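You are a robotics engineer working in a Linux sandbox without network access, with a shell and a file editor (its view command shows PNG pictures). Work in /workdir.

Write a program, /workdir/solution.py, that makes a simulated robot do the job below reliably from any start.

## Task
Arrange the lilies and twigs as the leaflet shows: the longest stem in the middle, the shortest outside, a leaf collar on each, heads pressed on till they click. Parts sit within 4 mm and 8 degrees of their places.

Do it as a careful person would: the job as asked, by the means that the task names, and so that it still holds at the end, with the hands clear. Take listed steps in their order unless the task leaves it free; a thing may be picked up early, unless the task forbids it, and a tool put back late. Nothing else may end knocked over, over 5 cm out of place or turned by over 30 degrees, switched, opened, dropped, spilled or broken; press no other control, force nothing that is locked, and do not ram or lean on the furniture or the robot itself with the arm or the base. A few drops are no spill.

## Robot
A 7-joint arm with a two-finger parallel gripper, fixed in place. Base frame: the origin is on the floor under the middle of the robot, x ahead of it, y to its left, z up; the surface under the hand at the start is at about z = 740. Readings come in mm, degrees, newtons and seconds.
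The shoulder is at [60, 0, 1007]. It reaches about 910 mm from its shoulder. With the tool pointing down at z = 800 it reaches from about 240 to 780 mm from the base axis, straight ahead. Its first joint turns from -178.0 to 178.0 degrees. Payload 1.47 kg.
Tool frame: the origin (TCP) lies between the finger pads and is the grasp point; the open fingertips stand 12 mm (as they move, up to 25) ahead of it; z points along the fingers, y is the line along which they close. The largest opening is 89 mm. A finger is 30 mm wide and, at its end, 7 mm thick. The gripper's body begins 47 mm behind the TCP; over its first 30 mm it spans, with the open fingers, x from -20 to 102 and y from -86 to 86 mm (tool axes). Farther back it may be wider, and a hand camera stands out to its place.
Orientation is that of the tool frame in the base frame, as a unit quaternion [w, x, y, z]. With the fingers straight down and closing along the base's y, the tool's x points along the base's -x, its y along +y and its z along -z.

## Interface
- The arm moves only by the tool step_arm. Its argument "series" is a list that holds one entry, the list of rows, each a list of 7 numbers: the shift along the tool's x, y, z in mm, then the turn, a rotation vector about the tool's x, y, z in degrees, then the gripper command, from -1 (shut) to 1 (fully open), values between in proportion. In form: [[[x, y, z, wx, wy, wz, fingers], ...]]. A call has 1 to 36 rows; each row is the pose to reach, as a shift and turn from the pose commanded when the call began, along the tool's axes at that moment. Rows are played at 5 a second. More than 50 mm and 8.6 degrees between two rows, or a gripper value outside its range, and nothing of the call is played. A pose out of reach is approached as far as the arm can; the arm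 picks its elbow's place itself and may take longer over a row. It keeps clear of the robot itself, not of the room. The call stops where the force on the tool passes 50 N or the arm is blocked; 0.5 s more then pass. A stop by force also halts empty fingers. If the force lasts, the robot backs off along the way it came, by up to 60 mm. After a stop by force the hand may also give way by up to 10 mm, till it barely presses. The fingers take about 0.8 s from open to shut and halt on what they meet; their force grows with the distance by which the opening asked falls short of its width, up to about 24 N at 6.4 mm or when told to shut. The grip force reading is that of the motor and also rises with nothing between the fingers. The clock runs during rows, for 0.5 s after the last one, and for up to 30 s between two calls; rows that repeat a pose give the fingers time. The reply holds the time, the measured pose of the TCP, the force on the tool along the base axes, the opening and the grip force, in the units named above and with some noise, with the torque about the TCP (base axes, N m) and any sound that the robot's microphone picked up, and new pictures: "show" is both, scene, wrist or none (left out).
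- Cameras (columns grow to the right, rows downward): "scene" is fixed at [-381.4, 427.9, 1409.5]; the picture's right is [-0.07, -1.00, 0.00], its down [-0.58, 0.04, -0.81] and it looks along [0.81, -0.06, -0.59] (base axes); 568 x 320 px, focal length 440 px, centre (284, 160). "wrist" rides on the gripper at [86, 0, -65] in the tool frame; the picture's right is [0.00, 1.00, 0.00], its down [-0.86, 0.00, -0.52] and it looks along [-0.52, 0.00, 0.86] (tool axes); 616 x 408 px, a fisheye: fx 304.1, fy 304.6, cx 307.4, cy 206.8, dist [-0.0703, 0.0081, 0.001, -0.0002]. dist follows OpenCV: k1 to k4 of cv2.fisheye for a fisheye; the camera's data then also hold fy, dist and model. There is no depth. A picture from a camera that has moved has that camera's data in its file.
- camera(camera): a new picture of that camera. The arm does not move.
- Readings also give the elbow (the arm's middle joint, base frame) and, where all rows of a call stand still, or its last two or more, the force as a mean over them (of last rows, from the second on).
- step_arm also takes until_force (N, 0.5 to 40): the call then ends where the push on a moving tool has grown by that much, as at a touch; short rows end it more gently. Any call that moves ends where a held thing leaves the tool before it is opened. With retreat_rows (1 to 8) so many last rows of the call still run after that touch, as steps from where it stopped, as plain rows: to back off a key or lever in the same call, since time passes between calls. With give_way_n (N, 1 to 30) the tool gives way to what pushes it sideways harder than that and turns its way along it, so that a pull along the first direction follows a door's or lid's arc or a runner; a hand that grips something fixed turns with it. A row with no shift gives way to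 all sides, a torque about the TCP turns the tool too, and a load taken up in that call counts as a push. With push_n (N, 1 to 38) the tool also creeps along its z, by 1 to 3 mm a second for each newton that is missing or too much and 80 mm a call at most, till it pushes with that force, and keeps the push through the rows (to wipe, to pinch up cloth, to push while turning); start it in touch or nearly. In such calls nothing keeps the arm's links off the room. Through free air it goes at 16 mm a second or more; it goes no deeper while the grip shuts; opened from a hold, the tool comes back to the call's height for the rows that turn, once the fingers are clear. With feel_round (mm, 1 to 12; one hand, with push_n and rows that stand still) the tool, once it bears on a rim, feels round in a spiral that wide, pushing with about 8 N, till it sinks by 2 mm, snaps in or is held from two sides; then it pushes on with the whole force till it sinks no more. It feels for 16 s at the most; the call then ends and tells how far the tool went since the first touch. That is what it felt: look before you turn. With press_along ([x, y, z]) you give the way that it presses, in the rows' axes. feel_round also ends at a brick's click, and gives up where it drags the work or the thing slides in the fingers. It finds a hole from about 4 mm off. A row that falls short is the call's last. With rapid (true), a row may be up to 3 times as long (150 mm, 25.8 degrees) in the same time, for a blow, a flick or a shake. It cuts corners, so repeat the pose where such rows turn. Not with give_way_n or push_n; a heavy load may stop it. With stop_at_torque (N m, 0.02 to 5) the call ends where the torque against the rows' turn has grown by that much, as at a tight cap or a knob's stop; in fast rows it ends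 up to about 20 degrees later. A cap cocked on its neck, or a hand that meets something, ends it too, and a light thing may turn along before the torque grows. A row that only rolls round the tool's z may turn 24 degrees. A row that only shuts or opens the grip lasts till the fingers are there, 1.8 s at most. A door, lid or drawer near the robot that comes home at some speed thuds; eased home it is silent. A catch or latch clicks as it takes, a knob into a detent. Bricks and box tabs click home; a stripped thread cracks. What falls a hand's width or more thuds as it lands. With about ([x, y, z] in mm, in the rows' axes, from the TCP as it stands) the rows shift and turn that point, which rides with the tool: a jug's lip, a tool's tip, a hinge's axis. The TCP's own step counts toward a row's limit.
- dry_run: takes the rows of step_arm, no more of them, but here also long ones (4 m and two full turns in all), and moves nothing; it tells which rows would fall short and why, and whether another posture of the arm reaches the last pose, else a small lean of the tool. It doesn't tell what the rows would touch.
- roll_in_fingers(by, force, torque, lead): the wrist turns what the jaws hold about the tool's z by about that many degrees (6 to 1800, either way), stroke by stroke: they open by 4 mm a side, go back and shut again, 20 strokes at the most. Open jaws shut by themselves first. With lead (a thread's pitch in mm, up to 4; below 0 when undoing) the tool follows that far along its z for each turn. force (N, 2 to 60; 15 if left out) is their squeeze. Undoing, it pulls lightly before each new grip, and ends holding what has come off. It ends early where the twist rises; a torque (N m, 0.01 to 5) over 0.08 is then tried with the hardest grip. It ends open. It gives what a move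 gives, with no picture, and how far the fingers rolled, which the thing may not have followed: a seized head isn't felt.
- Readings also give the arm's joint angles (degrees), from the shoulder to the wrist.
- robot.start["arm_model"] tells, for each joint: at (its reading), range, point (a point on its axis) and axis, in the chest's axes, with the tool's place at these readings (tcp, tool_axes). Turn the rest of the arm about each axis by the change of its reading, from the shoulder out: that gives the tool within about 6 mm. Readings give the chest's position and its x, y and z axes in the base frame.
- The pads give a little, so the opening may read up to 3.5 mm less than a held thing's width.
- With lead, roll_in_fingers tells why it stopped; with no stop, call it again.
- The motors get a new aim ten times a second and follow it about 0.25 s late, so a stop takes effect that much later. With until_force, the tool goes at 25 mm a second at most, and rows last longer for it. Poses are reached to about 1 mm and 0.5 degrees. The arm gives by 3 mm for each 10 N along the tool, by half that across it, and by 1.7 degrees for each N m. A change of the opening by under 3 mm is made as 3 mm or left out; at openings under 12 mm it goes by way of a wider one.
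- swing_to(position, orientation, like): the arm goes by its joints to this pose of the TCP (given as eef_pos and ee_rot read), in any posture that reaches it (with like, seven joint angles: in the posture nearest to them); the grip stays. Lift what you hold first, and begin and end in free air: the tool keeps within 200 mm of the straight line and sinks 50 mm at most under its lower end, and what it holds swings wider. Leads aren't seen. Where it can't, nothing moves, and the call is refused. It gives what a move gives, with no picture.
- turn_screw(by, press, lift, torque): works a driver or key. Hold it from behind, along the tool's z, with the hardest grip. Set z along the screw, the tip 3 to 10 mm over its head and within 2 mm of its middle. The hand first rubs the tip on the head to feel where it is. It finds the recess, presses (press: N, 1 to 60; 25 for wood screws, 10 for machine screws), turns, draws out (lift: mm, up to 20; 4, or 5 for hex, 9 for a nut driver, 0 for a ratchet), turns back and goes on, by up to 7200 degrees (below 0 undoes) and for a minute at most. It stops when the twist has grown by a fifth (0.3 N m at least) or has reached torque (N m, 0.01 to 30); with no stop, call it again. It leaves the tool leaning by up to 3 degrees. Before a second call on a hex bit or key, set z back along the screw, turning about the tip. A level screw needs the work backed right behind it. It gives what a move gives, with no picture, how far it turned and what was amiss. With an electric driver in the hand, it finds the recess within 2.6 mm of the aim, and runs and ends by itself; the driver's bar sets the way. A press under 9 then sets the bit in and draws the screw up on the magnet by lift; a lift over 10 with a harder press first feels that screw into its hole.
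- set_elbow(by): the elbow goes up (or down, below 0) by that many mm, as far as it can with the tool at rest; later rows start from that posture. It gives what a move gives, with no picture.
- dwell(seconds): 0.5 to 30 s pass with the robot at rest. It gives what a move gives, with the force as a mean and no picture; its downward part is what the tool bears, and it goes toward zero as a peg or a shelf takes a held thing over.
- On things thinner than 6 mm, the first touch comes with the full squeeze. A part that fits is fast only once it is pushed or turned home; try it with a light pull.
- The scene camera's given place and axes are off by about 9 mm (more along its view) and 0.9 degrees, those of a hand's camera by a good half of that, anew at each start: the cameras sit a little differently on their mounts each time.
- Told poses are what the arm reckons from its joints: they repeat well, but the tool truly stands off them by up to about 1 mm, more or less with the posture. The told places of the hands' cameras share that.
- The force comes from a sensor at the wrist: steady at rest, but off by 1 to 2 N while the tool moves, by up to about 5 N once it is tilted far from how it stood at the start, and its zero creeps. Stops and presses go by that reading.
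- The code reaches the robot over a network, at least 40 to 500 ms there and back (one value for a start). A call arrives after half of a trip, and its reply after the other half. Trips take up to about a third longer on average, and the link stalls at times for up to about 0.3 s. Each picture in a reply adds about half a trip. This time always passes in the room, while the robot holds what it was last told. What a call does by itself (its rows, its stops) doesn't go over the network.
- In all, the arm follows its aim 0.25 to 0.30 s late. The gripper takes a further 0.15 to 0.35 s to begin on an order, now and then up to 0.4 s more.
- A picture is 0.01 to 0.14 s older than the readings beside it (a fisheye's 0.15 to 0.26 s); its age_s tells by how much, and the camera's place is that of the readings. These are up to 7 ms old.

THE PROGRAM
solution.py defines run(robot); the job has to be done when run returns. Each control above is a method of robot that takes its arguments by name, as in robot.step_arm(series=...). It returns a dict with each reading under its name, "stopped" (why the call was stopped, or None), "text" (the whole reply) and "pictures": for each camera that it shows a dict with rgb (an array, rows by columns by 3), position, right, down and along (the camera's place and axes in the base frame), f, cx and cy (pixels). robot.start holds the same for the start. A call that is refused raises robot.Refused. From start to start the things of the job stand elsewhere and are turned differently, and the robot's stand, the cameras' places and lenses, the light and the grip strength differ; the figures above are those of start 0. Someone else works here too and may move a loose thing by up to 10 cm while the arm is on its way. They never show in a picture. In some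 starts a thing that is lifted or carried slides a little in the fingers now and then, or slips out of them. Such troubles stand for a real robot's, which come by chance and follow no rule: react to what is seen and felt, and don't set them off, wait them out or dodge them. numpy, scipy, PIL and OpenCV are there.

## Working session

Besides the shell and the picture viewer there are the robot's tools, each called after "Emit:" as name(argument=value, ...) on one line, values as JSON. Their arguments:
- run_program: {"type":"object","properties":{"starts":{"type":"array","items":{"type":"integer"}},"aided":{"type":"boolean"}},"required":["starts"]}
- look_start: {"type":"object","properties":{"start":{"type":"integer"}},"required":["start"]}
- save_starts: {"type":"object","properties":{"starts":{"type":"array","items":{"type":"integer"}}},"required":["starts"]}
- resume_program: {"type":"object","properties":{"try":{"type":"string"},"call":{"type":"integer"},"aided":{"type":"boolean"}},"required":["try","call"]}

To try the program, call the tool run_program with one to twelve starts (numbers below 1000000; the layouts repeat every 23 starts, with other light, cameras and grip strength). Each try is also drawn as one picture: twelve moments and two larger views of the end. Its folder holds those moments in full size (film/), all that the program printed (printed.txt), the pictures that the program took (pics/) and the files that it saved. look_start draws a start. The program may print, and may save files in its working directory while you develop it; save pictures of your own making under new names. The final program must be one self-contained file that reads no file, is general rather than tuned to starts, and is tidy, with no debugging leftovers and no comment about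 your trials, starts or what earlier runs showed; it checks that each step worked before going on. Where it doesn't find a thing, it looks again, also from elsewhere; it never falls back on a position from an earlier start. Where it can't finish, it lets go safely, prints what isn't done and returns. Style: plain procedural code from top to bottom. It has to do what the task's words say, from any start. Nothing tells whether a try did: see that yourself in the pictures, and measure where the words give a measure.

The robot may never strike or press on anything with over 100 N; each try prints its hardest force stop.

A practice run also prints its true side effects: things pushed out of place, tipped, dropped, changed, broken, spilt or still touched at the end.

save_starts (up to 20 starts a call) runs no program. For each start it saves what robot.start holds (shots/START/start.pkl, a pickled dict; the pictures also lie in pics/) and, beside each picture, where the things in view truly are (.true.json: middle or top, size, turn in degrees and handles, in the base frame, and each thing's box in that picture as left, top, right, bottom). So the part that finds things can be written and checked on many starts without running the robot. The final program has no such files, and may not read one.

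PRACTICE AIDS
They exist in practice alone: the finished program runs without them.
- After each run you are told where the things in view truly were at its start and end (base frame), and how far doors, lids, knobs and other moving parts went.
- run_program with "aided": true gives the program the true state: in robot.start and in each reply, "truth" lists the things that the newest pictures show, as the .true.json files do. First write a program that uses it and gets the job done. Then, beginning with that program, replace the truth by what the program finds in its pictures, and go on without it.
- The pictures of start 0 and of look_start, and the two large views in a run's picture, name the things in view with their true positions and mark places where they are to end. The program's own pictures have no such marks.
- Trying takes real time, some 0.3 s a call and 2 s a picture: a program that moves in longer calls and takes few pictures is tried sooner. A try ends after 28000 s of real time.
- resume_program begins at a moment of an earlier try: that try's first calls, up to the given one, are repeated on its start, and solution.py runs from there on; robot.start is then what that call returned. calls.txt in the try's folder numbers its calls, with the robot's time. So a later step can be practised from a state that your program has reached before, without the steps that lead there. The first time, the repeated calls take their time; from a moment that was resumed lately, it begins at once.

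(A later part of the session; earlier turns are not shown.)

```bash
cd /workdir && cat src/p6*.py
```

```text
# ---------------------------------------------------------------- choosing grasps and places

def hold(pivot, heading, tilt, x, z, width, opening, cost, contacts, roll=0, direct=False):
    """Variants of one way to grip a part, each given by where the hand stands on the part.

    The pivot, a frame in the part, lies at x and z in the tool. Of each group of contacts (given
    across and along the pivot's z), one has to lie between the pads. A direct grasp is fit for
    putting the part in its place; the others serve to lay it down better."""
    heading, tilt, x, roll, cost, direct = np.broadcast_arrays(heading, tilt, x, roll, cost, direct)
    return Record(pivot=pivot, heading=heading, tilt=tilt, x=x, z=z, roll=roll, width=width,
                  opening=opening, cost=cost.astype(float), direct=direct,
                  contacts=[np.insert(np.array(group, float), 1, 0, axis=1) for group in contacts])


def lying_rod_holds(part):
    """Across the rod from above; fit for putting it in place where the hand stays off the stand."""
    length = 2 * SHAPES[part.kind].middle
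    tilt, swerve = combinations([-120, -100, -90, -80, -62, 62, 80, 90, 100, 120],
                                [0, -14, 14, -28, 28])
    heading = bearing(part.pose[2, :3]) + 180 * (tilt > 0) + swerve
    cost = abs(swerve) + 30 * (tilt < 0) + 60 * (abs(abs(tilt) - 90) > 15)
    if part.kind == "twig":
        spots = [(49, 6), (30, 6), (8, 6), (100, 10), (150, 10), (200, 8)]
    else:
        spots = [(height, 6) for height in length - np.array([2, 18, 34, 77, 92, 120, 145])
                 if height > 0]
    return [hold(shift(z=height), heading, tilt, 0, 17, width, 12 + width,
                 cost + 0.3 * abs(height - 50) + 20 * (width - 6), [[(0, -10), (0, 0), (0, 10)]],
                 direct=height > 45 and width == 6)
            for height, width in spots]


def rod_holds(part):
    """Along a standing rod, between the buds if it is a twig; best not with the camera in line."""
    if part.pose[2, 2] < 0.7:
        return lying_rod_holds(part)
    tilt, side = combinations([0, 12, 24, 35, 45, 66, 78, -12, -24, -35], [90, -90])
    if part.kind != "twig":
        tilt, side = combinations([0, 12, 24, 40, 66, -15, -30], np.arange(0, 360, 15))
    x = np.sign(tilt) * np.minimum(0, 15 - 32 * sin(abs(tilt)))
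    cost = 0.8 * abs(tilt) + 70 * (abs(tilt - 45) < 15)
    if part.kind != "twig":
        return [hold(shift(z=STEM_LENGTH[part.kind] - 28), side, tilt, x, 24.4, 6, 24, cost,
                     [[(0, 14)]], direct=True)]
    return [hold(shift(z=182 - 17 * pair), 131.25 - 137.5 * pair + side, tilt, x, 24.4, 6.7, 30,
                 cost + 10 * pair, [[(0, 14)]], direct=True) for pair in range(3)]


def collar_holds():
    """Across the tube, a leaf's edges, both leaves' tips, the tube's foot, the tube's two ends,
    and a leaf's faces."""
    edges = [(-17, 8), (17, 8), (-21, 11), (21, 11)]
    holds = []
    for rolls, offsets in (([0], [0, -4, 4, -8, 8, -11, 11]), ([-14, 14], [0, -4, 4])):
        heading, tilt, roll, x = combinations([0, 180], np.arange(-60, 61, 15), rolls, offsets)
        holds.append(hold(shift(z=12), heading, tilt, x, 13, 14, 25,
                          0.7 * abs(tilt) + 3 * abs(roll) + 0.8 * abs(x),
                          [[(0, -2), (0, 1)], [(0, -9), (0, -5), *edges]], roll, direct=True))
    heading, tilt, x = combinations([0, 180], np.arange(-60, 61, 15), [-17, 17, -24, 24])
    holds.append(hold(shift(z=12), heading, tilt, x, 13, 14.4, 25, 70 + 0.7 * abs(tilt), [edges[2:]]))
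    heading, tilt, x = combinations([90, -90], np.arange(-180, 180, 15), [0, -6, 6, -10, 10])
    holds.append(hold(shift(z=28.3), heading, tilt, x, 3, 83.5, FULL_GAP, 50 + 0.5 * abs(x), [[(0, 0)]]))
    heading, tilt, x = combinations([90, -90], np.arange(75, 286, 15), [-11, -6, 0, 6, 11])
    holds += [hold(shift(z=4), heading, tilt, x, z, 14, 21, 90, [[(0, -2)]]) for z in (17, 21)]
    heading, tilt, x = combinations([0, 180], np.arange(-30, 31, 15), [0, -3, 3])
    holds += [hold(shift(z=8.7) @ turn(x=side), heading, tilt, x, 17, 17.5, 28, 70, [[(0, 3)]])
              for side in (90, -90)]
    heading, tilt, x = combinations([0, 180], np.arange(-45, 46, 15), [-14, -11, -8, 8, 11, 14])
    return holds + [hold(turn(z=leaf) @ shift(32, 0, 28) @ turn(x=side), heading, tilt, x, 18, 4.5, 16,
                         80 + 0.3 * abs(tilt), [[(-3, 3), (3, 3)]])
                    for leaf in (0, 180) for side in (90, -90)]


def head_holds():
    """Across two opposite petal tips, two pairs of them or any two, by the cup, and by the tube."""
    heading, tilt = combinations(np.arange(0, 360, 60), [-25, -35, -45, -55, -65, -75, -90, -105,
                                                         -120, -12, 0, 20, 40, 60, 75, 90, 105, 120])
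    top, cost, direct = shift(z=HEAD_HEIGHT), 0.5 * abs(tilt + 45), (tilt > -80) & (tilt < -20)
    tips = hold(top, heading + 30, tilt, 0, 12, 56, 68, cost, [[(0, 0)]], direct=direct)
    pairs = hold(top, heading, tilt, 0, 6, 49.6, 62, cost + 10, [[(-12, 0)], [(12, 0)]], direct=direct)
    heading, tilt, swerve = combinations(np.arange(0, 360, 60), np.arange(-135, 150, 15), [0, -15, 15])
    rim = hold(top, heading + swerve, tilt, 0, 6, 49.6, 62, 40 + abs(swerve), [[(-13.7, 0), (13.7, 0)]])
    heading, tilt, x = combinations(np.arange(0, 360, 15), np.arange(-135, 150, 15), [0, -6, 6])
    cup = hold(shift(z=30), heading, tilt, x, 12, 33, 48, 45, [[(0, 7)]])
    heading, tilt, x = combinations(np.arange(0, 360, 15), np.arange(-165, 181, 30), [-9, 9])
    return [tips, pairs, rim, cup, hold(shift(z=9), heading, tilt, x, 17, 13.6, 25, 90, [[(0, 2)]])]


def pad_cover(points, gap):
    """How far inside the pads' outline the best of these points (m, n, 3) of the tool lies."""
    depth = fingertip(gap) - points[..., 2]
    return np.minimum(15 - abs(points[..., 0]), np.minimum(depth, 37 - depth)).max(1)


def crowding(distance):
    """The cost of coming this near to something; infinite where it would be touched."""
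    return np.where(distance > 0.3, 60 / (1 + np.maximum(distance, 0)), np.inf)


def sweep_distance(poses, gap, balls):
    """For each series of poses (m, k, 4, 4), the hand's least distance from the spheres;
    below zero where it would meet a solid."""
    flat = poses.reshape(-1, 4, 4)
    distance = np.where(hand_distance(flat, gap) > 0.3, ball_distance(flat, gap, balls), -1)
    return distance.reshape(len(poses), -1).min(1)


def free_grasps(part, way, direct):
    """The variants of a hold that grip the part well where it lies and touch nothing else."""
    own, others, pivot = SHAPES[part.kind].balls, obstacles(part), way.pivot
    square = pivot @ hand_axes(way.heading, way.tilt) @ shift(-way.x, 0, -way.z)
    tools = part.pose @ pivot @ turn(x=way.roll) @ inv(pivot) @ square
    tips = apply(tools, np.vstack([vectors(*combinations(
        [-15, 0, 15], [-gap / 2 - 6.5, -gap / 2, gap / 2, gap / 2 + 6.5], [fingertip(gap)]))
        for gap in (way.width, way.opening)]))
    lift = np.maximum(0, 0.9 + (support_height(tips, 2) - tips[..., 2]).max(1))
    upward = tools[:, 2, :3] * [1, 0, 1]
    tools = tools @ pose_of(upward * (lift / (norm(upward, axis=1) ** 2 + 1e-6))[:, None])
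    gripped = inv(pivot @ turn(x=-way.roll) @ inv(pivot) @ inv(part.pose) @ tools)
    pivots = pivot @ turn(z=way.heading)
    cover = np.min([pad_cover(apply(gripped @ pivots, group), way.width) for group in way.contacts], 0)
    live = np.nonzero((cover > (1.2 if part.kind in RODS else 2.5)) & (tools[:, 2, 2] < -0.3)
                      & (way.direct | (not direct)) & (reach_left(tools) > 0))[0]
    live = live[ball_distance(inv(gripped[live]), max(way.width + 1, 6), own) > -1.5]
    if not len(live):
        return []
    way_in = tools[live, None] @ shift(z=-np.array([0, 8, 18, 30, 45, 70]))
    way_up = shift(z=np.array([0, 15, 35, 60])) @ tools[live, None]
    cost = way.cost[live] + 60 / cover[live] + crowding(np.minimum.reduce([
        sweep_distance(way_in, way.opening, np.vstack([others, moved_balls(part.pose, own, -1)])),
        sweep_distance(way_up, way.width, others),
        sweep_distance(tools[live, None], (way.width + way.opening) / 2, others)]))
    return [Record(tool=tools[k], cost=total, width=way.width, opening=way.opening, pivot=pivots[k],
                   in_hand=gripped[k],
                   style=(pivot[2, 3], way.width, way.tilt[k], way.x[k], round(lift[k] / 4)))
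            for k, total in zip(live, cost) if np.isfinite(total)]


def feasible_grasps(part, direct, previous=None):
    """The grasps by which the arm can take the part as it lies.

    Kinds of grasp that were tried on it cost more, and so does a change from the previous plan."""
    grasps = []
    for way in (rod_holds(part) if part.kind in RODS else head_holds() if part.kind in HEADS
                else collar_holds()):
        found = free_grasps(part, way, direct) if way.direct.any() or not direct else []
        for grasp in found:
            grasp.cost += 40 * part.tried.count(grasp.style)
            if previous:
                grasp.cost += min(30, sum(apart(previous.tool, grasp.tool)))
        grasps += sorted(found, key=lambda grasp: grasp.cost)[:70]
    if not grasps:
        return []
    tools = np.array([grasp.tool for grasp in grasps])
    stops = np.stack([tools @ shift(z=-70), tools, shift(z=55) @ tools], 1)
    for grasp, joints, effort in zip(grasps, *best_postures(stops)):
        grasp.joints, grasp.cost = joints, grasp.cost + effort
    return [grasp for grasp in grasps if np.isfinite(grasp.cost)]


def stem_in(socket):
    return next((part for part in S.parts if part.step is not None and part.kind in RODS
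                 and STEPS[part.step][1] == socket), None)


def nominal_pose(step):
    """Where the part of this step belongs, on its stem as that stands or in its socket."""
    kind, socket, direction = STEPS[step]
    stand = S.fixtures["stand"]
    if kind in RODS:
        return stand @ SOCKETS[socket]
    stem = stem_in(socket)
    top = place_of(stem) @ shift(z=STEM_LENGTH[stem.kind])
    along = (inv(top) @ stand @ turn(z=direction))[:3, 0]
    return top @ turn(z=bearing(along)) @ shift(z=-COLLAR_DROP if kind == "collar" else -HEAD_DEPTH)


def places_for(step):
    """The poses at which the part of this step may be let go.

    way is the direction from which it comes in, and entry how far along that it first engages.
    A collar that cannot go on in its direction goes on in another, to be turned afterwards."""
    kind = STEPS[step][0]
    if kind in RODS:
        spin, short = combinations(np.arange(0, 360, 15), [0, 13])
        entry, cost = SOCKET_DEPTH - short, 3.0 * short
    elif kind == "collar":
        spin, short = combinations(np.arange(0, 360, 22.5), [0, 10, 22, 36])
        twist = abs((spin + 90) % 180 - 90)
        entry, cost = COLLAR_DROP - short, 2.0 * short + 110 * (twist > 0) + 0.7 * twist
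    else:
        spin, short = combinations(np.arange(0, 360, 15), [0])
        entry, cost = HEAD_DEPTH - short, 70.0 * (spin % 60 > 0)
    poses = nominal_pose(step) @ shift(z=short) @ turn(z=spin)
    return Record(poses=poses, way=poses[0, :3, 2], entry=entry, cost=cost, direct=True)


def rack_places():
    """The poses of a rod in the holes of the rack that are known to be free, with entry and cost."""
    holes = S.fixtures["rack"] @ S.holes
    feet = np.array([place_of(part)[:3, 3] for part in S.parts])
    holes = holes[norm(holes[:, None, :3, 3] - feet, axis=-1).min(1) > 15]
    hole, spin, short = combinations(np.arange(len(holes)), np.arange(0, 360, 30), [0, 14])
    return holes[hole] @ shift(z=short) @ turn(z=spin), RACK_DEPTH - short, 2.0 * short


def rods_in_place():
    """All the rods as they will stand."""
    return [Record(kind=kind, pose=SOCKETS[socket], step=step)
            for step, (kind, socket, _) in enumerate(STEPS) if kind in RODS]


def free_spots(part):
    """The three roomiest spots within easy reach and their costs; tall things need more room."""
    grid = level_grid((400, 0), 700, 20, 0).reshape(-1, 3)
    grid[:, 2], reach = support_height(grid), norm(grid[:, :2], axis=1)
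    grid = grid[(reach > 330) & (reach < 700) & (depth_in(S.outline, grid) > 70)
                & ~over_fixture("leaflet", grid, 90) & ~over_fixture("stand", grid)]
    balls = np.vstack([obstacles(part)] + [
        moved_balls(place_of(rod), SHAPES[rod.kind].balls[::4]) for rod in rods_in_place()])
    need = SHAPES[part.kind].middle + 45 + 0.6 * np.maximum(balls[:, 2] - grid[:, 2:], 0)
    room = (norm(balls[:, :2] - grid[:, None, :2], axis=-1) / need).min(1)
    cost = (130 * (1.2 - np.minimum(room, 1.2)) + 0.03 * norm(grid - middle_of(part), axis=1)
            + 0.25 * np.maximum(0, abs(norm(grid[:, :2], axis=1) - 530) - 70))
    spots = []
    while len(spots) < 3 and len(grid):
        spots.append((grid[cost.argmin()], cost.min()))
        grid, cost = [values[norm(grid - spots[-1][0], axis=1) > 120] for values in (grid, cost)]
    return spots


def easy_rests(part):
    """Ways of resting in which a part is easy to take, or else lies as it did, and their costs.

    They are given on a spot at the origin, with x pointing away from the robot."""
    if part.kind in RODS:
        yaw, spin = combinations([0, 90, 180, 270], np.arange(0, 360, 15))
        return (shift(z=8) @ turn(z=yaw) @ turn(y=90) @ turn(z=spin)
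                @ shift(z=-SHAPES[part.kind].middle)), np.full(len(yaw), 150)
    if part.kind == "collar":
        yaw, lean, spin = combinations([0, -45, 45, 90], [0, -10, 10, -88, 88], [0, 180])
        rests = turn(z=yaw) @ shift(z=3 + 7.2 * abs(sin(lean))) @ turn(x=lean) @ turn(z=spin)
    else:
        yaw, lean, spin = combinations([0, -50, 50, -100, 100], [0], np.arange(30, 390, 60))
        rests = turn(z=180 + yaw) @ shift(-30, 0, 15) @ turn(y=73.5) @ turn(z=spin)
    as_it_lay = turn(z=-bearing(middle_of(part))) @ pose_of(np.zeros(3), part.pose[:3, :3])
    balls = moved_balls(as_it_lay, SHAPES[part.kind].balls)
    as_it_lay = shift(z=4 + (balls[:, 3] - balls[:, 2]).max()) @ as_it_lay
    return (np.vstack([rests, turn(z=[0, -60, 60]) @ as_it_lay]),
            np.r_[0.2 * abs(yaw) + 2.5 * abs(lean), 420, 420, 420])


def spare_places(part):
    """The poses at which a part may be laid down for later, if need be from a little height."""
    rests, effort = easy_rests(part)
    choices = [(shift(z=drop) @ pose_of(spot) @ turn(z=bearing(spot)) @ rests, 0 * effort,
                cost + effort + 25 * drop) for spot, cost in free_spots(part) for drop in (0, 6, 15)]
    if part.kind in RODS and not (S.load and S.load.failures > 4):
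        choices.append(rack_places())
    poses, entry, cost = map(np.concatenate, zip(*choices))
    return Record(poses=poses, way=UP, entry=entry, cost=cost, direct=False)


def plan_put(part, grasp, in_hand, places):
    """The best of the places for a part that is held like this, or None."""
    tools, balls = places.poses @ inv(in_hand), obstacles(part)
    load, steps = Record(kind=part.kind, in_hand=in_hand), np.array([8, 18, 30, 45, 60])
    spare = reach_left(pose_of(np.outer(places.entry + 45, places.way)) @ tools)
    heights = (np.outer(places.entry, [0, 0.25, 0.5, 0.75, 1, 1, 1])
               + np.outer(np.clip(25 + spare, 20, 45), [0, 0, 0, 0, 0, 0.45, 1]))
    way_in = pose_of(heights[..., None] * places.way) @ tools[:, None]
    distance, angle = apart(tool_pose(), tools)
    costs = places.cost + 0.1 * angle * (distance < 150)
    live = np.nonzero((tools[:, 2, 2] < 0.25) & (reach_left(way_in[:, -1]) > 0))[0]
    if len(live):
        live = live[hand_distance(tools[live], grasp.opening) > 0.3]
    live, best = live[np.argsort(costs[live])], None
    for batch in np.split(live, np.arange(12, len(live), 12))[:8]:
        if not len(batch) or best and best.cost < costs[batch[0]] + 12:
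            break
        ways_out = (tools[batch, None] @ shift(z=-steps),
                    pose_of(np.outer(steps, places.way)) @ tools[batch, None])
        back, up = [np.minimum(sweep_distance(way, grasp.opening, balls),
                               np.maximum(0.5, reach_left(way[:, -1]))) for way in ways_out]
        cost = costs[batch] + crowding(np.minimum.reduce([
            sweep_distance(way_in[batch], grasp.width, balls),
            sweep_distance(tools[batch, None], grasp.opening, balls),
            load_distance(way_in[batch, -1], load, balls) + 2, np.maximum(back, up)]))
        free = np.nonzero(np.isfinite(cost))[0]
        if not len(free):
            continue
        joints, effort = best_postures(way_in[batch[free]][:, [-1, 0]])
        total = cost[free] + effort
        k = free[total.argmin()]
        if total.min() < (best.cost if best else np.inf):
            best = Record(pose=places.poses[batch[k]], way=places.way, entry=places.entry[batch[k]],
                          hover=way_in[batch[k], -1], joints=joints[total.argmin()],
                          cost=total.min(), exact=places.cost[batch[k]] == 0,
                          along_tool=back[k] >= min(up[k], 4))
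    return best


def plan_grasp(part, places, previous=None):
    """The grasp that is best for both taking the part and putting it at one of the places."""
    puts, best = {}, None
    for grasp in sorted(feasible_grasps(part, places.direct, previous), key=lambda g: g.cost):
        cheapest_put = min((put.cost for put in puts.values() if put), default=0)
        if best and grasp.cost + 0.5 * cheapest_put > best.total or len(puts) > 25:
            break
        if grasp.style not in puts:
            puts[grasp.style] = plan_put(part, grasp, grasp.in_hand, places)
        grasp.put = puts[grasp.style]
        grasp.total = grasp.cost + grasp.put.cost if grasp.put else np.inf
        if grasp.total < (best.total if best else np.inf):
            best = grasp
    log('plan', part.kind, middle_of(part), 'n', len(puts), best and (np.array(best.style), '%.0f+%.0f' % (best.cost, best.put.cost), best.joints))  #D
    return best


def plan_nudge(collar, angle):
    """How the shut fingers can turn a collar on its stem by this angle, by pushing a leaf along.

    Gives the tool's poses along the push, which keeps its axes, and a posture; or None."""
    pose, own, sense = place_of(collar), SHAPES["collar"].balls, np.sign(angle)
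    on_leaf = norm(own[:, :2], axis=1) > 15
    before, after = (moved_balls(pose @ turn(z=spin), own[on_leaf]) for spin in (0, angle))
    others = np.vstack([obstacles(collar), moved_balls(pose, own[~on_leaf], 1.5)])
    leaf, radius, heading, tilt, roll = combinations([0, 180], [30, 38, 44], np.arange(0, 360, 30),
                                                     [5, 20, 35, 50], np.arange(0, 360, 45))
    axes = hand_axes(heading, tilt) @ turn(z=roll) @ shift(z=-fingertip(0))

    def tools(k, angles, error=0):
        tips = pose @ turn(z=leaf[k, None] + angles) @ shift(radius[k, None] + error, 0, 17 + error)
        return pose_of(tips[..., :3, 3]) @ axes[k, None]

    def lag(k, spin, leaves, room, error=0):
        """By how many degrees the fingertips are behind a leaf when they are this near to it."""
        lags = np.arange(80, 0, -2.0)
        poses = tools(k, spin - sense * lags, error)
        distance = ball_distance(poses.reshape(-1, 4, 4), 0, leaves).reshape(len(k), -1) - room
        first = np.maximum((distance < 0).argmax(1), 1)
        a, b = np.take_along_axis(distance, first[:, None] + [-1, 0], 1).T
        return np.where((a >= 0) & (b < 0), lags[first] + 2 * b / (b - a - 1e-9), np.nan)

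    every = np.arange(len(leaf))
    rough = tools(every, np.array([0, angle]) - sense * 25)
    live = every[(reach_left(rough[:, 0] @ shift(z=-50)) > 0) & (reach_left(rough[:, 1]) > 0)]
    if len(live):
        room = sweep_distance(rough[live], 0, others)
        live = live[np.argsort(crowding(room) + 0.3 * tilt[live])[:min(120, (room > 0.3).sum())]]
    if not len(live):
        return None
    first, last = -sense * lag(live, 0, before, 5), angle - sense * lag(live, angle, after, 0)
    doubt = abs(angle - sense * lag(live, angle, after, 0, 3) - last)
    live, first, last, doubt = [a[np.isfinite(first + doubt)] for a in (live, first, last, doubt)]
    if not len(live):
        return None
    push = tools(live, np.linspace(first, last, 6, axis=1))
    off = tools(live, last[:, None] - sense * 8)
    back = shift(z=-np.array([0, 8, 18, 30, 50]))
    onward = unit(push[:, -1, :3, 3] - push[:, -2, :3, 3])
    cost = (6 * doubt + 60 * abs((push[:, 0, :3, 2] * onward).sum(1)) + 0.3 * abs(tilt[live])
            + 0.5 * abs(angle - last) + crowding(np.minimum.reduce([
                sweep_distance(push, 0, others),
                sweep_distance(push[:, :1] @ back, 0, np.vstack([others, before])),
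                sweep_distance(off @ back, 0, np.vstack([others, after]))])))
    chosen = np.argsort(cost)[:min(24, np.isfinite(cost).sum())]
    if not len(chosen):
        return None
    stops = np.stack([push[chosen, 0] @ back[-1], push[chosen, 0], push[chosen, -1]], 1)
    joints, effort = best_postures(stops)
    best = np.argmin(effort + cost[chosen])
    k = chosen[best]
    log('nudge plan %.1f' % angle, len(chosen), leaf[live[k]], radius[live[k]], heading[live[k]], tilt[live[k]], roll[live[k]], 'lag %.1f doubt %.1f cost %.0f+%.0f' % (angle - last[k], doubt[k], cost[k], effort[best]))  #D
    return Record(angle=angle, push=push[k], off=off[k, 0], hover=stops[best, 0],
                  joints=joints[best]) if np.isfinite(effort[best]) else None
```

```bash
cd /workdir && cat src/p7*.py
```

```text
# ---------------------------------------------------------------- taking a part

# How unsure a part's seat in the fingers is, when it is snug and when it has slid.
IN_HAND_SPREADS = {"twig": ((1, 0.5, 0.7, 1.5, 0.7, 5), (3, 0.7, 5, 2.5, 5, 20)),
                   "stem": ((0.7, 0.3, 0.7, 0.4, 0.7, 0), (2, 0.4, 5, 0.7, 5, 0)),
                   "collar": ((0.8, 0.3, 0.5, 0.7, 1.2, 2), (4, 0.5, 3, 4, 10, 8)),
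                   "head": ((1, 0.5, 1, 1.5, 2, 0.7), (4, 0.7, 4, 3, 10, 2))}


def see_part(part, views, spread):
    """Measures a loose part afresh; one that fits badly may have been turned over or aside."""
    others = all_but(part)
    clear = unconfused(views, part)
    if match(shape_at(part.kind, part.pose), part.pose, clear)[1] < 0.5:
        clear = views
    pose, score = refit(part.kind, part.pose, clear, spread, 2 * spread)
    log_fit('part', part.kind, part.pose, pose, score, clear)  #D
    if score < max(GOOD_MATCH[part.kind] + 0.15, SURE_MATCH[part.kind]) and part.step is None:
        known, S.parts = S.parts, others[:]
        find_parts(views, middle_of(part), 50)
        for found in S.parts[len(others):]:
            if found.kind == part.kind and found.score > score + 0.08:
                pose, score = found.pose, found.score
                log_fit('anew', part.kind, part.pose, pose, score, clear)  #D
        S.parts = known
    latest, seen = match(shape_at(part.kind, pose), pose, clear[-1:])
    if score < FAIR_MATCH or seen > 0.25 and latest < POOR_MATCH:
        lose(part)
        raise Trouble(f"the {NAMES[part.kind]} is not where it was")
    part.pose = pose


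def approach(part, grasp, places):
    """Brings the open fingers near the part, looking at it on the way; gives the grasp to use."""
    if not 15 < S.order < 35:
        ready_fingers(25)
    views = []
    for attempt in range(4):
        travel(grasp.tool @ shift(z=-70), grasp.joints, grasp.tool)
        if views:
            set_fingers(grasp.opening)
            views = views[:2] + [look(grasp.tool @ shift(z=-42))]
            see_part(part, views, 1)
        else:
            views = look_twice(grasp.tool @ shift(z=-70))
            check_fixtures(views)
            review(views, middle_of(part))
            if part not in S.parts:
                raise Trouble(f"the {NAMES[part.kind]} has been moved")
            see_part(part, views, 3)
        before, grasp = grasp, plan_grasp(part, places, grasp)
        if grasp is None:
            raise Trouble(f"the {NAMES[part.kind]} cannot be taken as it lies")
        distance, angle = apart(before.tool, grasp.tool)
        if len(views) == 3 and distance < 8 and angle < 12 and grasp.width == before.width:
            return grasp
        if angle > 60 and attempt < 2:
            views = []
    travel(grasp.tool @ shift(z=-70), grasp.joints, grasp.tool)
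    set_fingers(grasp.opening)
    return grasp


def grip(part, grasp, places):
    """Closes the fingers on a part, with a grasp that lets it be put at one of the places."""
    part.failures += 1
    grasp = approach(part, grasp, places)
    part.tried.append(grasp.style)
    check_arm_room(grasp.tool)
    go(grasp.tool @ shift(z=-36))
    feel_toward(grasp.tool, 5)
    if apart(tool_pose(), grasp.tool)[0] > 4:
        raise Trouble(f"the fingers met something on their way to the {NAMES[part.kind]}")
    set_fingers(0)
    log('gap', S.gap, grasp.width, vec6(inv(grasp.tool) @ tool_pose()))  #D
    slack = min(2.5 + 0.08 * grasp.width, 4)
    if not -slack < S.gap - grasp.width < (1.3 if part.kind == "collar" and places.direct else slack):
        set_fingers(grasp.opening)
        raise Trouble(f"the fingers did not close on the {NAMES[part.kind]} as planned")
    S.parts.remove(part)
    short = (inv(tool_pose()) @ grasp.tool)[:3, 3] * [1, 0, 1]
    S.load = Record(kind=part.kind, part=part, grasp=grasp, failures=0,
                    in_hand=pose_of(short) @ grasp.in_hand)


def take(part, grasp, places):
    """Grips a part and lifts it clear."""
    grip(part, grasp, places)
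    way = part.pose[:3, 2] if part.pose[2, 2] > 0.9 else UP
    height = 75 if over_fixture("stand", part.pose[None, :3, 3])[0] else 55
    if not feel_toward(pose_of(height * way) @ tool_pose(), 8, 5):
        raise Trouble(f"the {NAMES[part.kind]} caught on something")


def see_load(views):
    """Measures how the part sits in the fingers, from what these views have in common.

    A rod that is seen end on cannot be measured."""
    shape, before, pivot = SHAPES[S.load.kind], S.load.in_hand, S.load.grasp.pivot
    if S.load.kind in RODS and unit((inv(before @ pivot) @ S.camera)[:3, 3])[2] > cos(15):
        return
    still = [Record(lens=views[0].lens, told=S.camera, maps=np.min([v.maps for v in views], 0),
                    known=np.min([v.known for v in views], 0))]
    snug, slid = IN_HAND_SPREADS[SORTS[S.load.kind]]
    poses = [fit(shape, before, still, snug, pivot=pivot, trust=0.004),
             fit(shape, fit(shape, before, still, slid, band=3, pivot=pivot, trust=0.004), still,
                 snug, pivot=pivot, trust=0.002)]
    scores = [match(shape, pose, still)[0] for pose in poses]
    S.load.in_hand = poses[int(scores[1] > scores[0] + 0.05)]
    log_fit('load', S.load.kind, before, S.load.in_hand, scores, views)  #D


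# ---------------------------------------------------------------- checking what is in place

def parts_in(socket):
    return [part for part in S.parts if part.step is not None and STEPS[part.step][1] == socket]


def see_stand(views):
    """Measures the stand afresh by its sockets, if enough of them show well."""
    shape, before = SHAPES["sockets"], S.fixtures["stand"]
    poses = [fit(shape, pose, views, (1.2, 1.2, 0, 0, 0, 0.3), 10, trust=0.003)
             for pose in (before, fit(shape, before, views, (5, 5, 0, 0, 0, 1.5), 8, band=3))]
    scores, seen = np.transpose([match(shape, pose, views) for pose in poses])
    best = int(scores[1] > scores[0] + 0.05)
    if scores[best] > 0.16 and seen.min() * len(views) > 0.8:
        S.fixtures["stand"] = poses[best]
    log_fit('stand', 'stand', before, S.fixtures["stand"], (*scores, seen.min() * len(views)), views)  #D


def see_placed(part, views):
    """Measures a part that is in place, which may lean a little in its socket.

    A rod takes along what it carries. Gives how well the part shows, and whether enough of it
    is in view to judge by."""
    kind, socket, _ = STEPS[part.step]
    stand, before, views = S.fixtures["stand"], place_of(part), unconfused(views, part)
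    shape, hole = shape_at(kind, before), stand @ SOCKETS[socket]
    pivot = shift(z=SOCKET_DEPTH / 2 - (inv(place_of(stem_in(socket))) @ before)[2, 3])
    spread = (0.7, 0.7, 0, 1.8, 1.8, 0) if kind in RODS else (1, 1, 2, 1.2, 1.2, 5)
    pose = fit(shape, before, views, spread, pivot=pivot, trust=0.003)
    lean = angle_between(pose[:3, 2], hole[:3, 2])
    if kind in RODS and lean > 4.5:
        pose = between(hole @ turn(z=bearing((inv(hole) @ pose)[:3, 0])), pose, [3 / lean])[0]
        pose = fit(shape, pose, views, (0.7, 0.7, 0, 0.8, 0.8, 0), pivot=pivot, trust=0.003)
    if kind == "collar" and match(shape, pose, views)[0] < GOOD_MATCH[kind]:
        spin, height = combinations(np.arange(0, 180, 10), np.arange(0, 40, 8))
        other = max(nominal_pose(part.step) @ shift(z=height) @ turn(z=spin),
                    key=lambda trial: np.prod(match(shape, trial, views)))
        other = fit(shape, other, views, spread, pivot=pivot, trust=0.003)
        pose = other if match(shape, other, views)[0] > GOOD_MATCH[kind] else pose
    score, seen = match(shape, pose, views)
    in_view = seen * len(views) > 0.3
    if score > FAIR_MATCH and in_view and angle_between(pose[:3, 2], hole[:3, 2]) < 7:
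        carry(parts_in(socket) if kind in RODS else [part], inv(stand) @ pose @ inv(part.pose))
    log_fit('placed%d' % socket, kind, before, pose, (score, seen, *(misfit(part) if kind not in RODS else ())), views)  #D
    return score, in_view


def misfit(part):
    """How much too high a collar or a head sits, and how far it is turned off its direction."""
    error, period = inv(nominal_pose(part.step)) @ place_of(part), 180 if part.kind == "collar" else 60
    return error[2, 3], (bearing(error[:3, 0]) + period / 2) % period - period / 2


def is_askew(part):
    if part.kind != "collar" or part.step is None:
        return False
    height, twist = misfit(part)
    return height > 3.5 or abs(twist) > (6.5 if len(parts_in(STEPS[part.step][1])) > 2 else 4.5)


def confirm(part, views):
    """Makes sure that a part is in its place, in doubt by looks from the sides; else it is lost."""
    score, in_view = see_placed(part, views)
    if score > FAIR_MATCH and in_view and not is_askew(part):
        return
    score, in_view = see_placed(part, look_around(middle_of(part), 230, (-45, 45), tilt=45))
    if score < 0.26 and in_view:
        for gone in parts_in(STEPS[part.step][1]) if part.kind in RODS else [part]:
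            lose(gone)
        raise Trouble(f"a {NAMES[part.kind]} is not in its place")


def inspect():
    """Looks over the whole arrangement; the stems show by what they carry."""
    views = look_around(point_of(S.fixtures["stand"], z=120), 330, (-40, 40), tilt=35)
    check_fixtures(views)
    for part in [part for part in S.parts if part.kind not in STEM_LENGTH]:
        confirm(part, views)


# ---------------------------------------------------------------- putting a part in place

# How far to aim toward the hand and across at first: thin things look a little nearer than they are.
FIRST_OFFSETS = {"twig": (-0.4, 0), "stem": (-0.6, 0), "collar": (-0.6, 0), "head": (-2.1, 0)}


def see_place(step, views):
    """Measures the socket or the stem that is to take the part in the fingers."""
    kind, socket, _ = STEPS[step]
    views = [blank_out(view, [piece for piece, _ in pieces_of(kind, view.tool @ S.load.in_hand)])
             for view in views]
    see_stand(views)
    if kind not in RODS:
        score, in_view = see_placed(stem_in(socket), views)
        if score < 0.26 and in_view:
            confirm(stem_in(socket), [])
            raise Trouble("the stem was hard to see")


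def plan_for_load(places):
    plan = plan_put(S.load, S.load.grasp, S.load.in_hand, places)
    if plan is None:
        S.load.failures += 2
        raise Trouble(f"the {NAMES[S.load.kind]} cannot be put down as it is held")
    return plan


def tool_over(plan, height=0.0):
    """The tool's pose that holds the part this far over its place."""
    return pose_of(height * plan.way) @ plan.pose @ inv(S.load.in_hand)


def height_over(plan):
    return (tool_pose()[:3, 3] - tool_over(plan)[:3, 3]) @ plan.way


def line_up(step):
    """Brings the part just over its place, looking at both on the way; gives the plan."""
    plan = plan_for_load(places_for(step))
    for _ in range(3):
        travel(plan.hover, plan.joints, tool_over(plan))
        views = look_twice(plan.hover)
        check_fixtures(views)
        see_load(views)
        see_place(step, views)
        before, plan = plan, plan_for_load(places_for(step))
        if apart(before.hover, plan.hover)[1] < 20:
            break
    travel(plan.hover, plan.joints, tool_over(plan))
    check_arm_room(tool_over(plan))
    relative = inv(nominal_pose(step)) @ plan.pose
    for _ in range(3):
        near = tool_over(plan, plan.entry + 15)
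        views = views[:2] + look_twice(near, 20)
        see_load(views[2:])
        see_place(step, views)
        plan.pose = nominal_pose(step) @ relative
        if apart(near, tool_over(plan, plan.entry + 15))[0] < 7:
            break
    return plan


def engage(plan):
    """Lowers the part until it has gone in, trying a little aside whenever it meets the rim.

    The trials begin about where the last parts of its sort went in."""
    kind, aim, usual = S.load.kind, plan.pose, S.offsets[SORTS[S.load.kind]]
    across = unit(np.cross(plan.way, tool_pose()[:3, 1]))
    sideways = np.array([across, np.cross(plan.way, across)])
    inside = 8 if kind == "collar" else plan.entry - min(12, 0.45 * plan.entry)
    lattice = np.transpose(combinations(range(-2, 3), range(-2, 3))) @ [[1.6, 0], [0.8, 1.39]]
    for offset in sorted(lattice, key=lambda offset: norm(offset * [1, 1.3] + [0.1, 0]))[:13]:
        plan.pose = pose_of((usual + offset) @ sideways) @ aim
        go(tool_over(plan, plan.entry + 7))
        free = feel_toward(tool_over(plan, -6 if kind in HEADS else -2), 4.5, 2)
        log('engage', usual + offset, free, 'height %.1f of %.1f' % (height_over(plan), plan.entry), S.reading['force'])  #D
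        beside = kind in HEADS and free and not S.clicked and height_over(plan) < -4
        if height_over(plan) < inside and not beside:
            S.offsets[SORTS[kind]] = usual + 0.4 * offset
            return
        go(tool_over(plan, max(plan.entry, height_over(plan)) + 7), 10 if beside else 30)
        if beside:
            break
    raise Trouble(f"the {NAMES[kind]} does not go in")


def press_home(plan):
    """Presses a head on, harder and harder until it clicks or slides in the fingers; eases off."""
    aim = tool_pose()
    for depth in () if S.clicked else (10, 4, 4, 4, 4):
        push, height = pose_of(-depth * plan.way), height_over(plan)
        free = feel_toward(push @ tool_pose(), 25, 0.5)
        aim = push @ aim if free else tool_pose()
        log('press', free, S.clicked, 'height %.1f' % height_over(plan), S.reading['force'])  #D
        if S.clicked or height_over(plan) < min(-3, height - 0.8 * depth):
            break
    play(inv(aim) @ tool_pose(), 5)
    if not S.clicked:
        go(tool_over(plan, plan.entry + 25), 10)
        raise Trouble("the head did not click")


def stand_upright(socket):
    """Brings the lily whose head is in the fingers onto the axis of its upright socket."""
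    pivot, stem = point_of(S.fixtures["stand"] @ SOCKETS[socket], z=SOCKET_DEPTH / 2), stem_in(socket)
    axis = unit(point_of(tool_pose() @ S.load.in_hand, z=HEAD_HEIGHT) - pivot)
    raising = pose_of(pivot) @ turn(*np.degrees(np.cross(axis, UP))) @ pose_of(-pivot)
    log('upright', np.degrees(np.cross(axis, UP)))  #D
    feel_toward(raising @ tool_pose(), 5, 1.5)
    carry(parts_in(socket), SOCKETS[socket] @ turn(z=bearing(stem.pose[:3, 0])) @ inv(stem.pose))


def draw_away(end):
    """Draws the empty hand toward this pose, as far as the arm reaches with ease."""
    way = between(tool_pose(), end, np.linspace(0.5, 1, 6))
    feel_toward(way[np.nonzero(reach_left(way) > 6)[0].max(initial=0)], 6, 5)


def let_go(plan, step=None):
    """Opens the fingers and draws the hand away; gives the part."""
    load, S.load = S.load, None
    part, pose = load.part, tool_pose() @ load.in_hand
    if step is not None:
        spin = bearing((inv(nominal_pose(step)) @ pose)[:3, 0])
        pose = inv(S.fixtures["stand"]) @ nominal_pose(step) @ turn(z=spin)
    part.pose, part.step, part.failures = pose, step, 0
    S.parts.append(part)
    set_fingers(load.grasp.opening)
    here = tool_pose()
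    draw_away(here @ shift(z=-65) if plan.along_tool else pose_of(65 * plan.way) @ here)
    return part


def check_placed(part):
    views = look_twice(tool_pose())
    see_stand(views)
    confirm(part, views)


def put(step):
    """Puts the part in the fingers in its place and checks it there."""
    kind, socket, _ = STEPS[step]
    plan = line_up(step)
    S.clicked = False
    engage(plan)
    if kind in HEADS:
        press_home(plan)
        if SOCKETS[socket][2, 2] > cos(1):
            stand_upright(socket)
    check_placed(let_go(plan, step))


def straighten(collar):
    """Turns a collar to its direction by pushing a leaf, which also lets it slide down."""
    def next_nudge():
        height, twist = misfit(collar)
        plan = plan_nudge(collar, 10 if height > 3.5 and abs(twist) < 4.5 else -twist)
        if plan is None:
            raise Trouble("a leaf collar sits askew and cannot be reached")
        travel(plan.hover, plan.joints, plan.push[0])
        return plan

    collar.failures += 1
    ready_fingers(0)
    views = look_twice(next_nudge().hover)
    check_fixtures(views)
    see_stand(views)
    see_placed(collar, views)
    if not is_askew(collar):
        return
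    plan = next_nudge()
    if not feel_toward(plan.push[0], 4):
        raise Trouble("the fingers met something on their way to a leaf")
    send(inv(tool_pose()) @ plan.push[1:], until_force=4)
    collar.pose = collar.pose @ turn(z=plan.angle)
    go(plan.off, 10)
    draw_away(plan.off @ shift(z=-55))
    check_placed(collar)


# ---------------------------------------------------------------- making parts easier to take

def set_aside():
    """Puts the part in the fingers back in the rack, or down on a free spot of the table."""
    plan = plan_for_load(spare_places(S.load.part))
    for _ in range(2):
        travel(plan.hover, plan.joints, tool_over(plan))
        views = look_twice(plan.hover, 20)
        see_load(views)
        before, plan = plan, plan_for_load(spare_places(S.load.part))
        if apart(before.hover, plan.hover)[0] < 60:
            break
    travel(plan.hover, plan.joints, tool_over(plan))
    check_arm_room(tool_over(plan))
    if plan.entry:
        engage(plan)
    else:
        go(tool_over(plan, 10))
        feel_toward(tool_over(plan, -14), 4, 2)
    let_go(plan)


def move_aside(part):
    """Lays a part where it is easy to take; tells whether there was a way to do so."""
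    part.pose, step, part.step = place_of(part), part.step, None
    places = spare_places(part)
    grasp = plan_grasp(part, places)
    if grasp is None:
        if step is not None:
            part.pose, part.step = inv(S.fixtures["stand"]) @ part.pose, step
        return False
    take(part, grasp, places)
    set_aside()
    return True


def free_up(parts):
    """Lays one of these parts better, if need be after moving away what hems it in."""
    for part in parts:
        if move_aside(part):
            return
    for part in parts:
        def distance(other):
            return norm((middle_of(other) - middle_of(part))[:2]) - 40 * (other.kind in RODS)
        near = [other for other in S.parts if other is not part and distance(other) < 100
                and (other.step is None or other.kind == "twig")]
        for other in sorted(near, key=distance):
            if move_aside(other) and move_aside(part):
                return
    lose(parts[0])
    raise Trouble(f"no {NAMES[parts[0].kind]} can be taken as it lies")


def in_the_way(part):
    """Whether a loose part lies on the stand, or would be hard to take once the rods stand there."""
    if part.step is not None or part.failures > 2:
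        return False
    if over_fixture("stand", hull_points(part.kind, part.pose)).any():
        return True
    near = over_fixture("stand", middle_of(part)[None], 140)[0]
    if not near or next_step() > 0 or part.kind in RODS or part.tried:
        return False
    known = S.parts
    S.parts = known + rods_in_place()
    cost = min((grasp.cost for grasp in feasible_grasps(part, direct=True)), default=np.inf)
    S.parts = known
    return cost > 90


# ---------------------------------------------------------------- the job

def fetch(step):
    """Takes a part for this step, or else makes one easier to take."""
    kind, places = STEPS[step][0], places_for(step)
    if not loose_parts(kind):
        search_table(kind)
    options = [(plan_grasp(part, places), part) for part in loose_parts(kind) if part.failures < 3]
    options = [(grasp.total + 60 * part.failures, grasp, part) for grasp, part in options if grasp]
    if not options:
        return free_up(sorted(loose_parts(kind), key=lambda part: part.failures))
    _, grasp, part = min(options, key=lambda option: option[0])
    if kind not in HEADS or grasp.put.exact or part.tried or not move_aside(part):
        take(part, grasp, places)


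def next_step():
    return min(set(range(len(STEPS) + 1)) - {part.step for part in S.parts})


def askew_collars():
    return [part for part in S.parts if is_askew(part)]


def advance(step):
    """Does the next thing that the job calls for; tells whether all is done."""
    if S.load and (step == len(STEPS) or S.load.kind != STEPS[step][0] or S.load.failures > 2):
        return set_aside()
    if not S.load:
        search_last_seen()
        for collar in askew_collars():
            if collar.failures < 5:
                return straighten(collar)
        for part in filter(in_the_way, S.parts[:]):
            if move_aside(part):
                return False
        if step == len(STEPS):
            inspect()
            return all(collar.failures >= 5 for collar in askew_collars())
        fetch(step)
    if S.load:
        put(step)
    return False


def work():
    """Goes through the leaflet's steps, beginning a step again whenever it does not work out."""
    tries, setback = np.zeros(len(STEPS) + 1, int), None
    while tries[step := next_step()] < 14:
        tries[step] += 1
        try:
            log_step(step)  #D
            if setback:
                setback = None
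                back_away()
            if advance(step):
                log('tries', tries.tolist())  #D
                return
        except (Trouble, S.robot.Refused, ValueError) as trouble:
            log('TROUBLE', trouble, __import__('traceback').format_exc() if isinstance(trouble, ValueError) else '')  #D
            setback = trouble
            if S.load:
                S.load.failures += 1
    raise Trouble(setback or "a step took too many tries")


def let_go_safely():
    """Puts down whatever is still held and takes the hand up out of the way."""
    for action in (set_aside, put_down_here):
        if S.load:
            with suppress(Trouble, S.robot.Refused):
                back_away()
                action()
    with suppress(Trouble, S.robot.Refused):
        if clearance(tool_pose()[None])[0] < 40:
            look_around(point_of(S.fixtures["stand"], z=120), 400)


def put_down_here():
    feel_toward(shift(z=S.table - tool_pose()[2, 3]) @ tool_pose(), 4, 8)
    let_go(Record(way=UP, along_tool=True))


def report():
    placed = {part.step for part in S.parts}
    for step, (kind, socket, _) in enumerate(STEPS):
        if step not in placed:
            print(f"Not done: the {NAMES[kind]} at socket {socket + 1}.")
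    for collar in askew_collars():
        print(f"Not done: the leaf collar at socket {STEPS[collar.step][1] + 1} sits askew.")
    if next_step() == len(STEPS) and not askew_collars():
        print("All twigs, stems, collars and heads are in place.")


def begin(robot):
    S.robot, S.load, S.clicked = robot, None, False
    note(robot.start)
    S.order, S.arm = FULL_GAP, arm_model(robot.start)
    S.camera, S.mount = inv(tool_pose()) @ told_eye(robot.start["pictures"]["wrist"]), np.eye(4)
    S.table, S.fixtures, S.parts, S.last_seen = 740, {}, [], []
    S.floor, S.offsets = S.table + 280, dict(FIRST_OFFSETS)


def run(robot):
    begin(robot)
    try:
        first_survey()
        work()
    except (Trouble, robot.Refused) as trouble:
        print(f"Giving up: {trouble}.")
    if "stand" in S.fixtures:
        let_go_safely()
    report()
```

```bash
cd /workdir && cat dev/st.py && cat dev/x3.py && cat build.py && cat dev/ed.py && cat lg sm
```

```text
# load a state of a run into S:  state(run,start,call)
exec(open('/workdir/dev/off.py').read())
def states(d):
    out=[]
    with open(d+'/states.pkl','rb') as f:
        while True:
            try: out.append(pickle.load(f))
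            except EOFError: return out
def rich(x):
    if isinstance(x,tuple) and len(x)==2 and isinstance(x[0],str) and x[0]=='Record': return Record(**{k:rich(v) for k,v in x[1].items()})
    if isinstance(x,list): return [rich(v) for v in x]
    return x
def state(run,start,call):
    d=rdir(run,start); st=[s for s in states(d) if s['calls']==call][0]
    for k,v in st.items(): setattr(S,k,rich(v))
    return d
import re
def at_call(d,call):
    """sets the reading to that of a call that has a fit"""
    F=[f for f in rfits(d) if f['call']>=call][0]
    l=[l for l in open(d+'/replies.txt') if l.startswith('%d '%F['call'])][0]; q=np.array(re.findall(r'\[([^\]]*)\]',l)[2].split(),float)
    x,y,z,w=Rotation.from_matrix(F['tool'][:3,:3]).as_quat(); S.reading={'ee_rot':[w,x,y,z],'eef_pos':F['tool'][:3,3],'joint angles':q,'stopped':None,'t':0}
    return F

def run(robot):
    begin(robot); out=[]
    S.floor=740
    def shot():
        play(np.eye(4),rest=2,show="scene"); out.append((tool_pose(),posture(),S.gap,S.reading['pictures']['scene']))
    go(shift(z=110)@tool_pose())
    go(pose_of([190,400,1080],tool_pose()[:3,:3]))
    set_fingers(25); shot()
    sign=1 if posture()[6]<0 else -1
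    for k in range(6):
        play(turn(z=45*sign),rest=1); shot()
    _pk.dump(out,open('hand.pkl','wb'))
import glob,sys,re
src=''.join(open(f).read() for f in sorted(glob.glob('/workdir/src/p?.py')))
if len(sys.argv)>1 and sys.argv[1]=='final':
    src=''.join(l for l in src.splitlines(True) if not l.rstrip().endswith('#D'))
else:
    src+=open('/workdir/dev/hook.py').read()
    for extra in sys.argv[1:]: src+=open(extra).read()
compile(src,'solution.py','exec')
open('/workdir/solution.py','w').write(src)
print(len(src.splitlines()),'lines')
import re
def sub(f,a,b,n=1):
    p=f'/workdir/src/{f}.py'; s=open(p).read()
    assert s.count(a)>=1,(f,a[:70]); assert n==0 or s.count(a)==n,(f,a[:70],s.count(a))
    open(p,'w').write(s.replace(a,b))
def fn(f,name,new):
    """replaces the top-level function by new text"""
    p=f'/workdir/src/{f}.py'; s=open(p).read()
    m=re.search(r'^def %s\(.*?(?=^\n\n(?=\S)|\Z)'%name,s,re.S|re.M); assert m,name
    new=new.strip('\n')
    open(p,'w').write(s[:m.start()]+new+'\n'+s[m.end():] if new else s[:m.start()]+s[m.end()+2:])
#!/bin/bash
# lg run start [from-step [to-step]]
f=$(printf "runs/%03d_start%s/log.txt" $1 $2)
awk -v a=${3:-0} -v b=${4:-${3:-99}} 'BEGIN{s=-1} /^=== step/{s=$3} s>=a&&s<=b' $f | sed 's/array//g; s/np.float64//g; s/  */ /g; s/\[ /[/g' | cut -c1-${W:-165}
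#!/bin/bash
# sm run start : one-line-per-event summary
f=$(printf "runs/%03d_start%s/log.txt" $1 $2)
awk '/^=== step/{if(l)print l; l="s"$3" #"$(NF-4)" "; next} /^TROUBLE/{l=l" !"substr($0,9,60); next} /^engage/{l=l" e"; next} /^gap/{l=l" g"$2; next} /^gone/{l=l" GONE-"$2; next} /^  found/{l=l" f"; next} /^nudge plan/{l=l" N"$3; next} /^untwist/{l=l" U"; next} /fit anew/{l=l" ANEW"; next} /^  call/{if($0!~/snap/)l=l" ["substr($0,8,90)"]"; next} /^fixture/{l=l" FIX"} /^world/{l=substr($0,1,30)} END{print l}' $f | grep -vE "^s[0-9]+ #[0-9]+  (U )?g[0-9.]+ (U )?e$"
```

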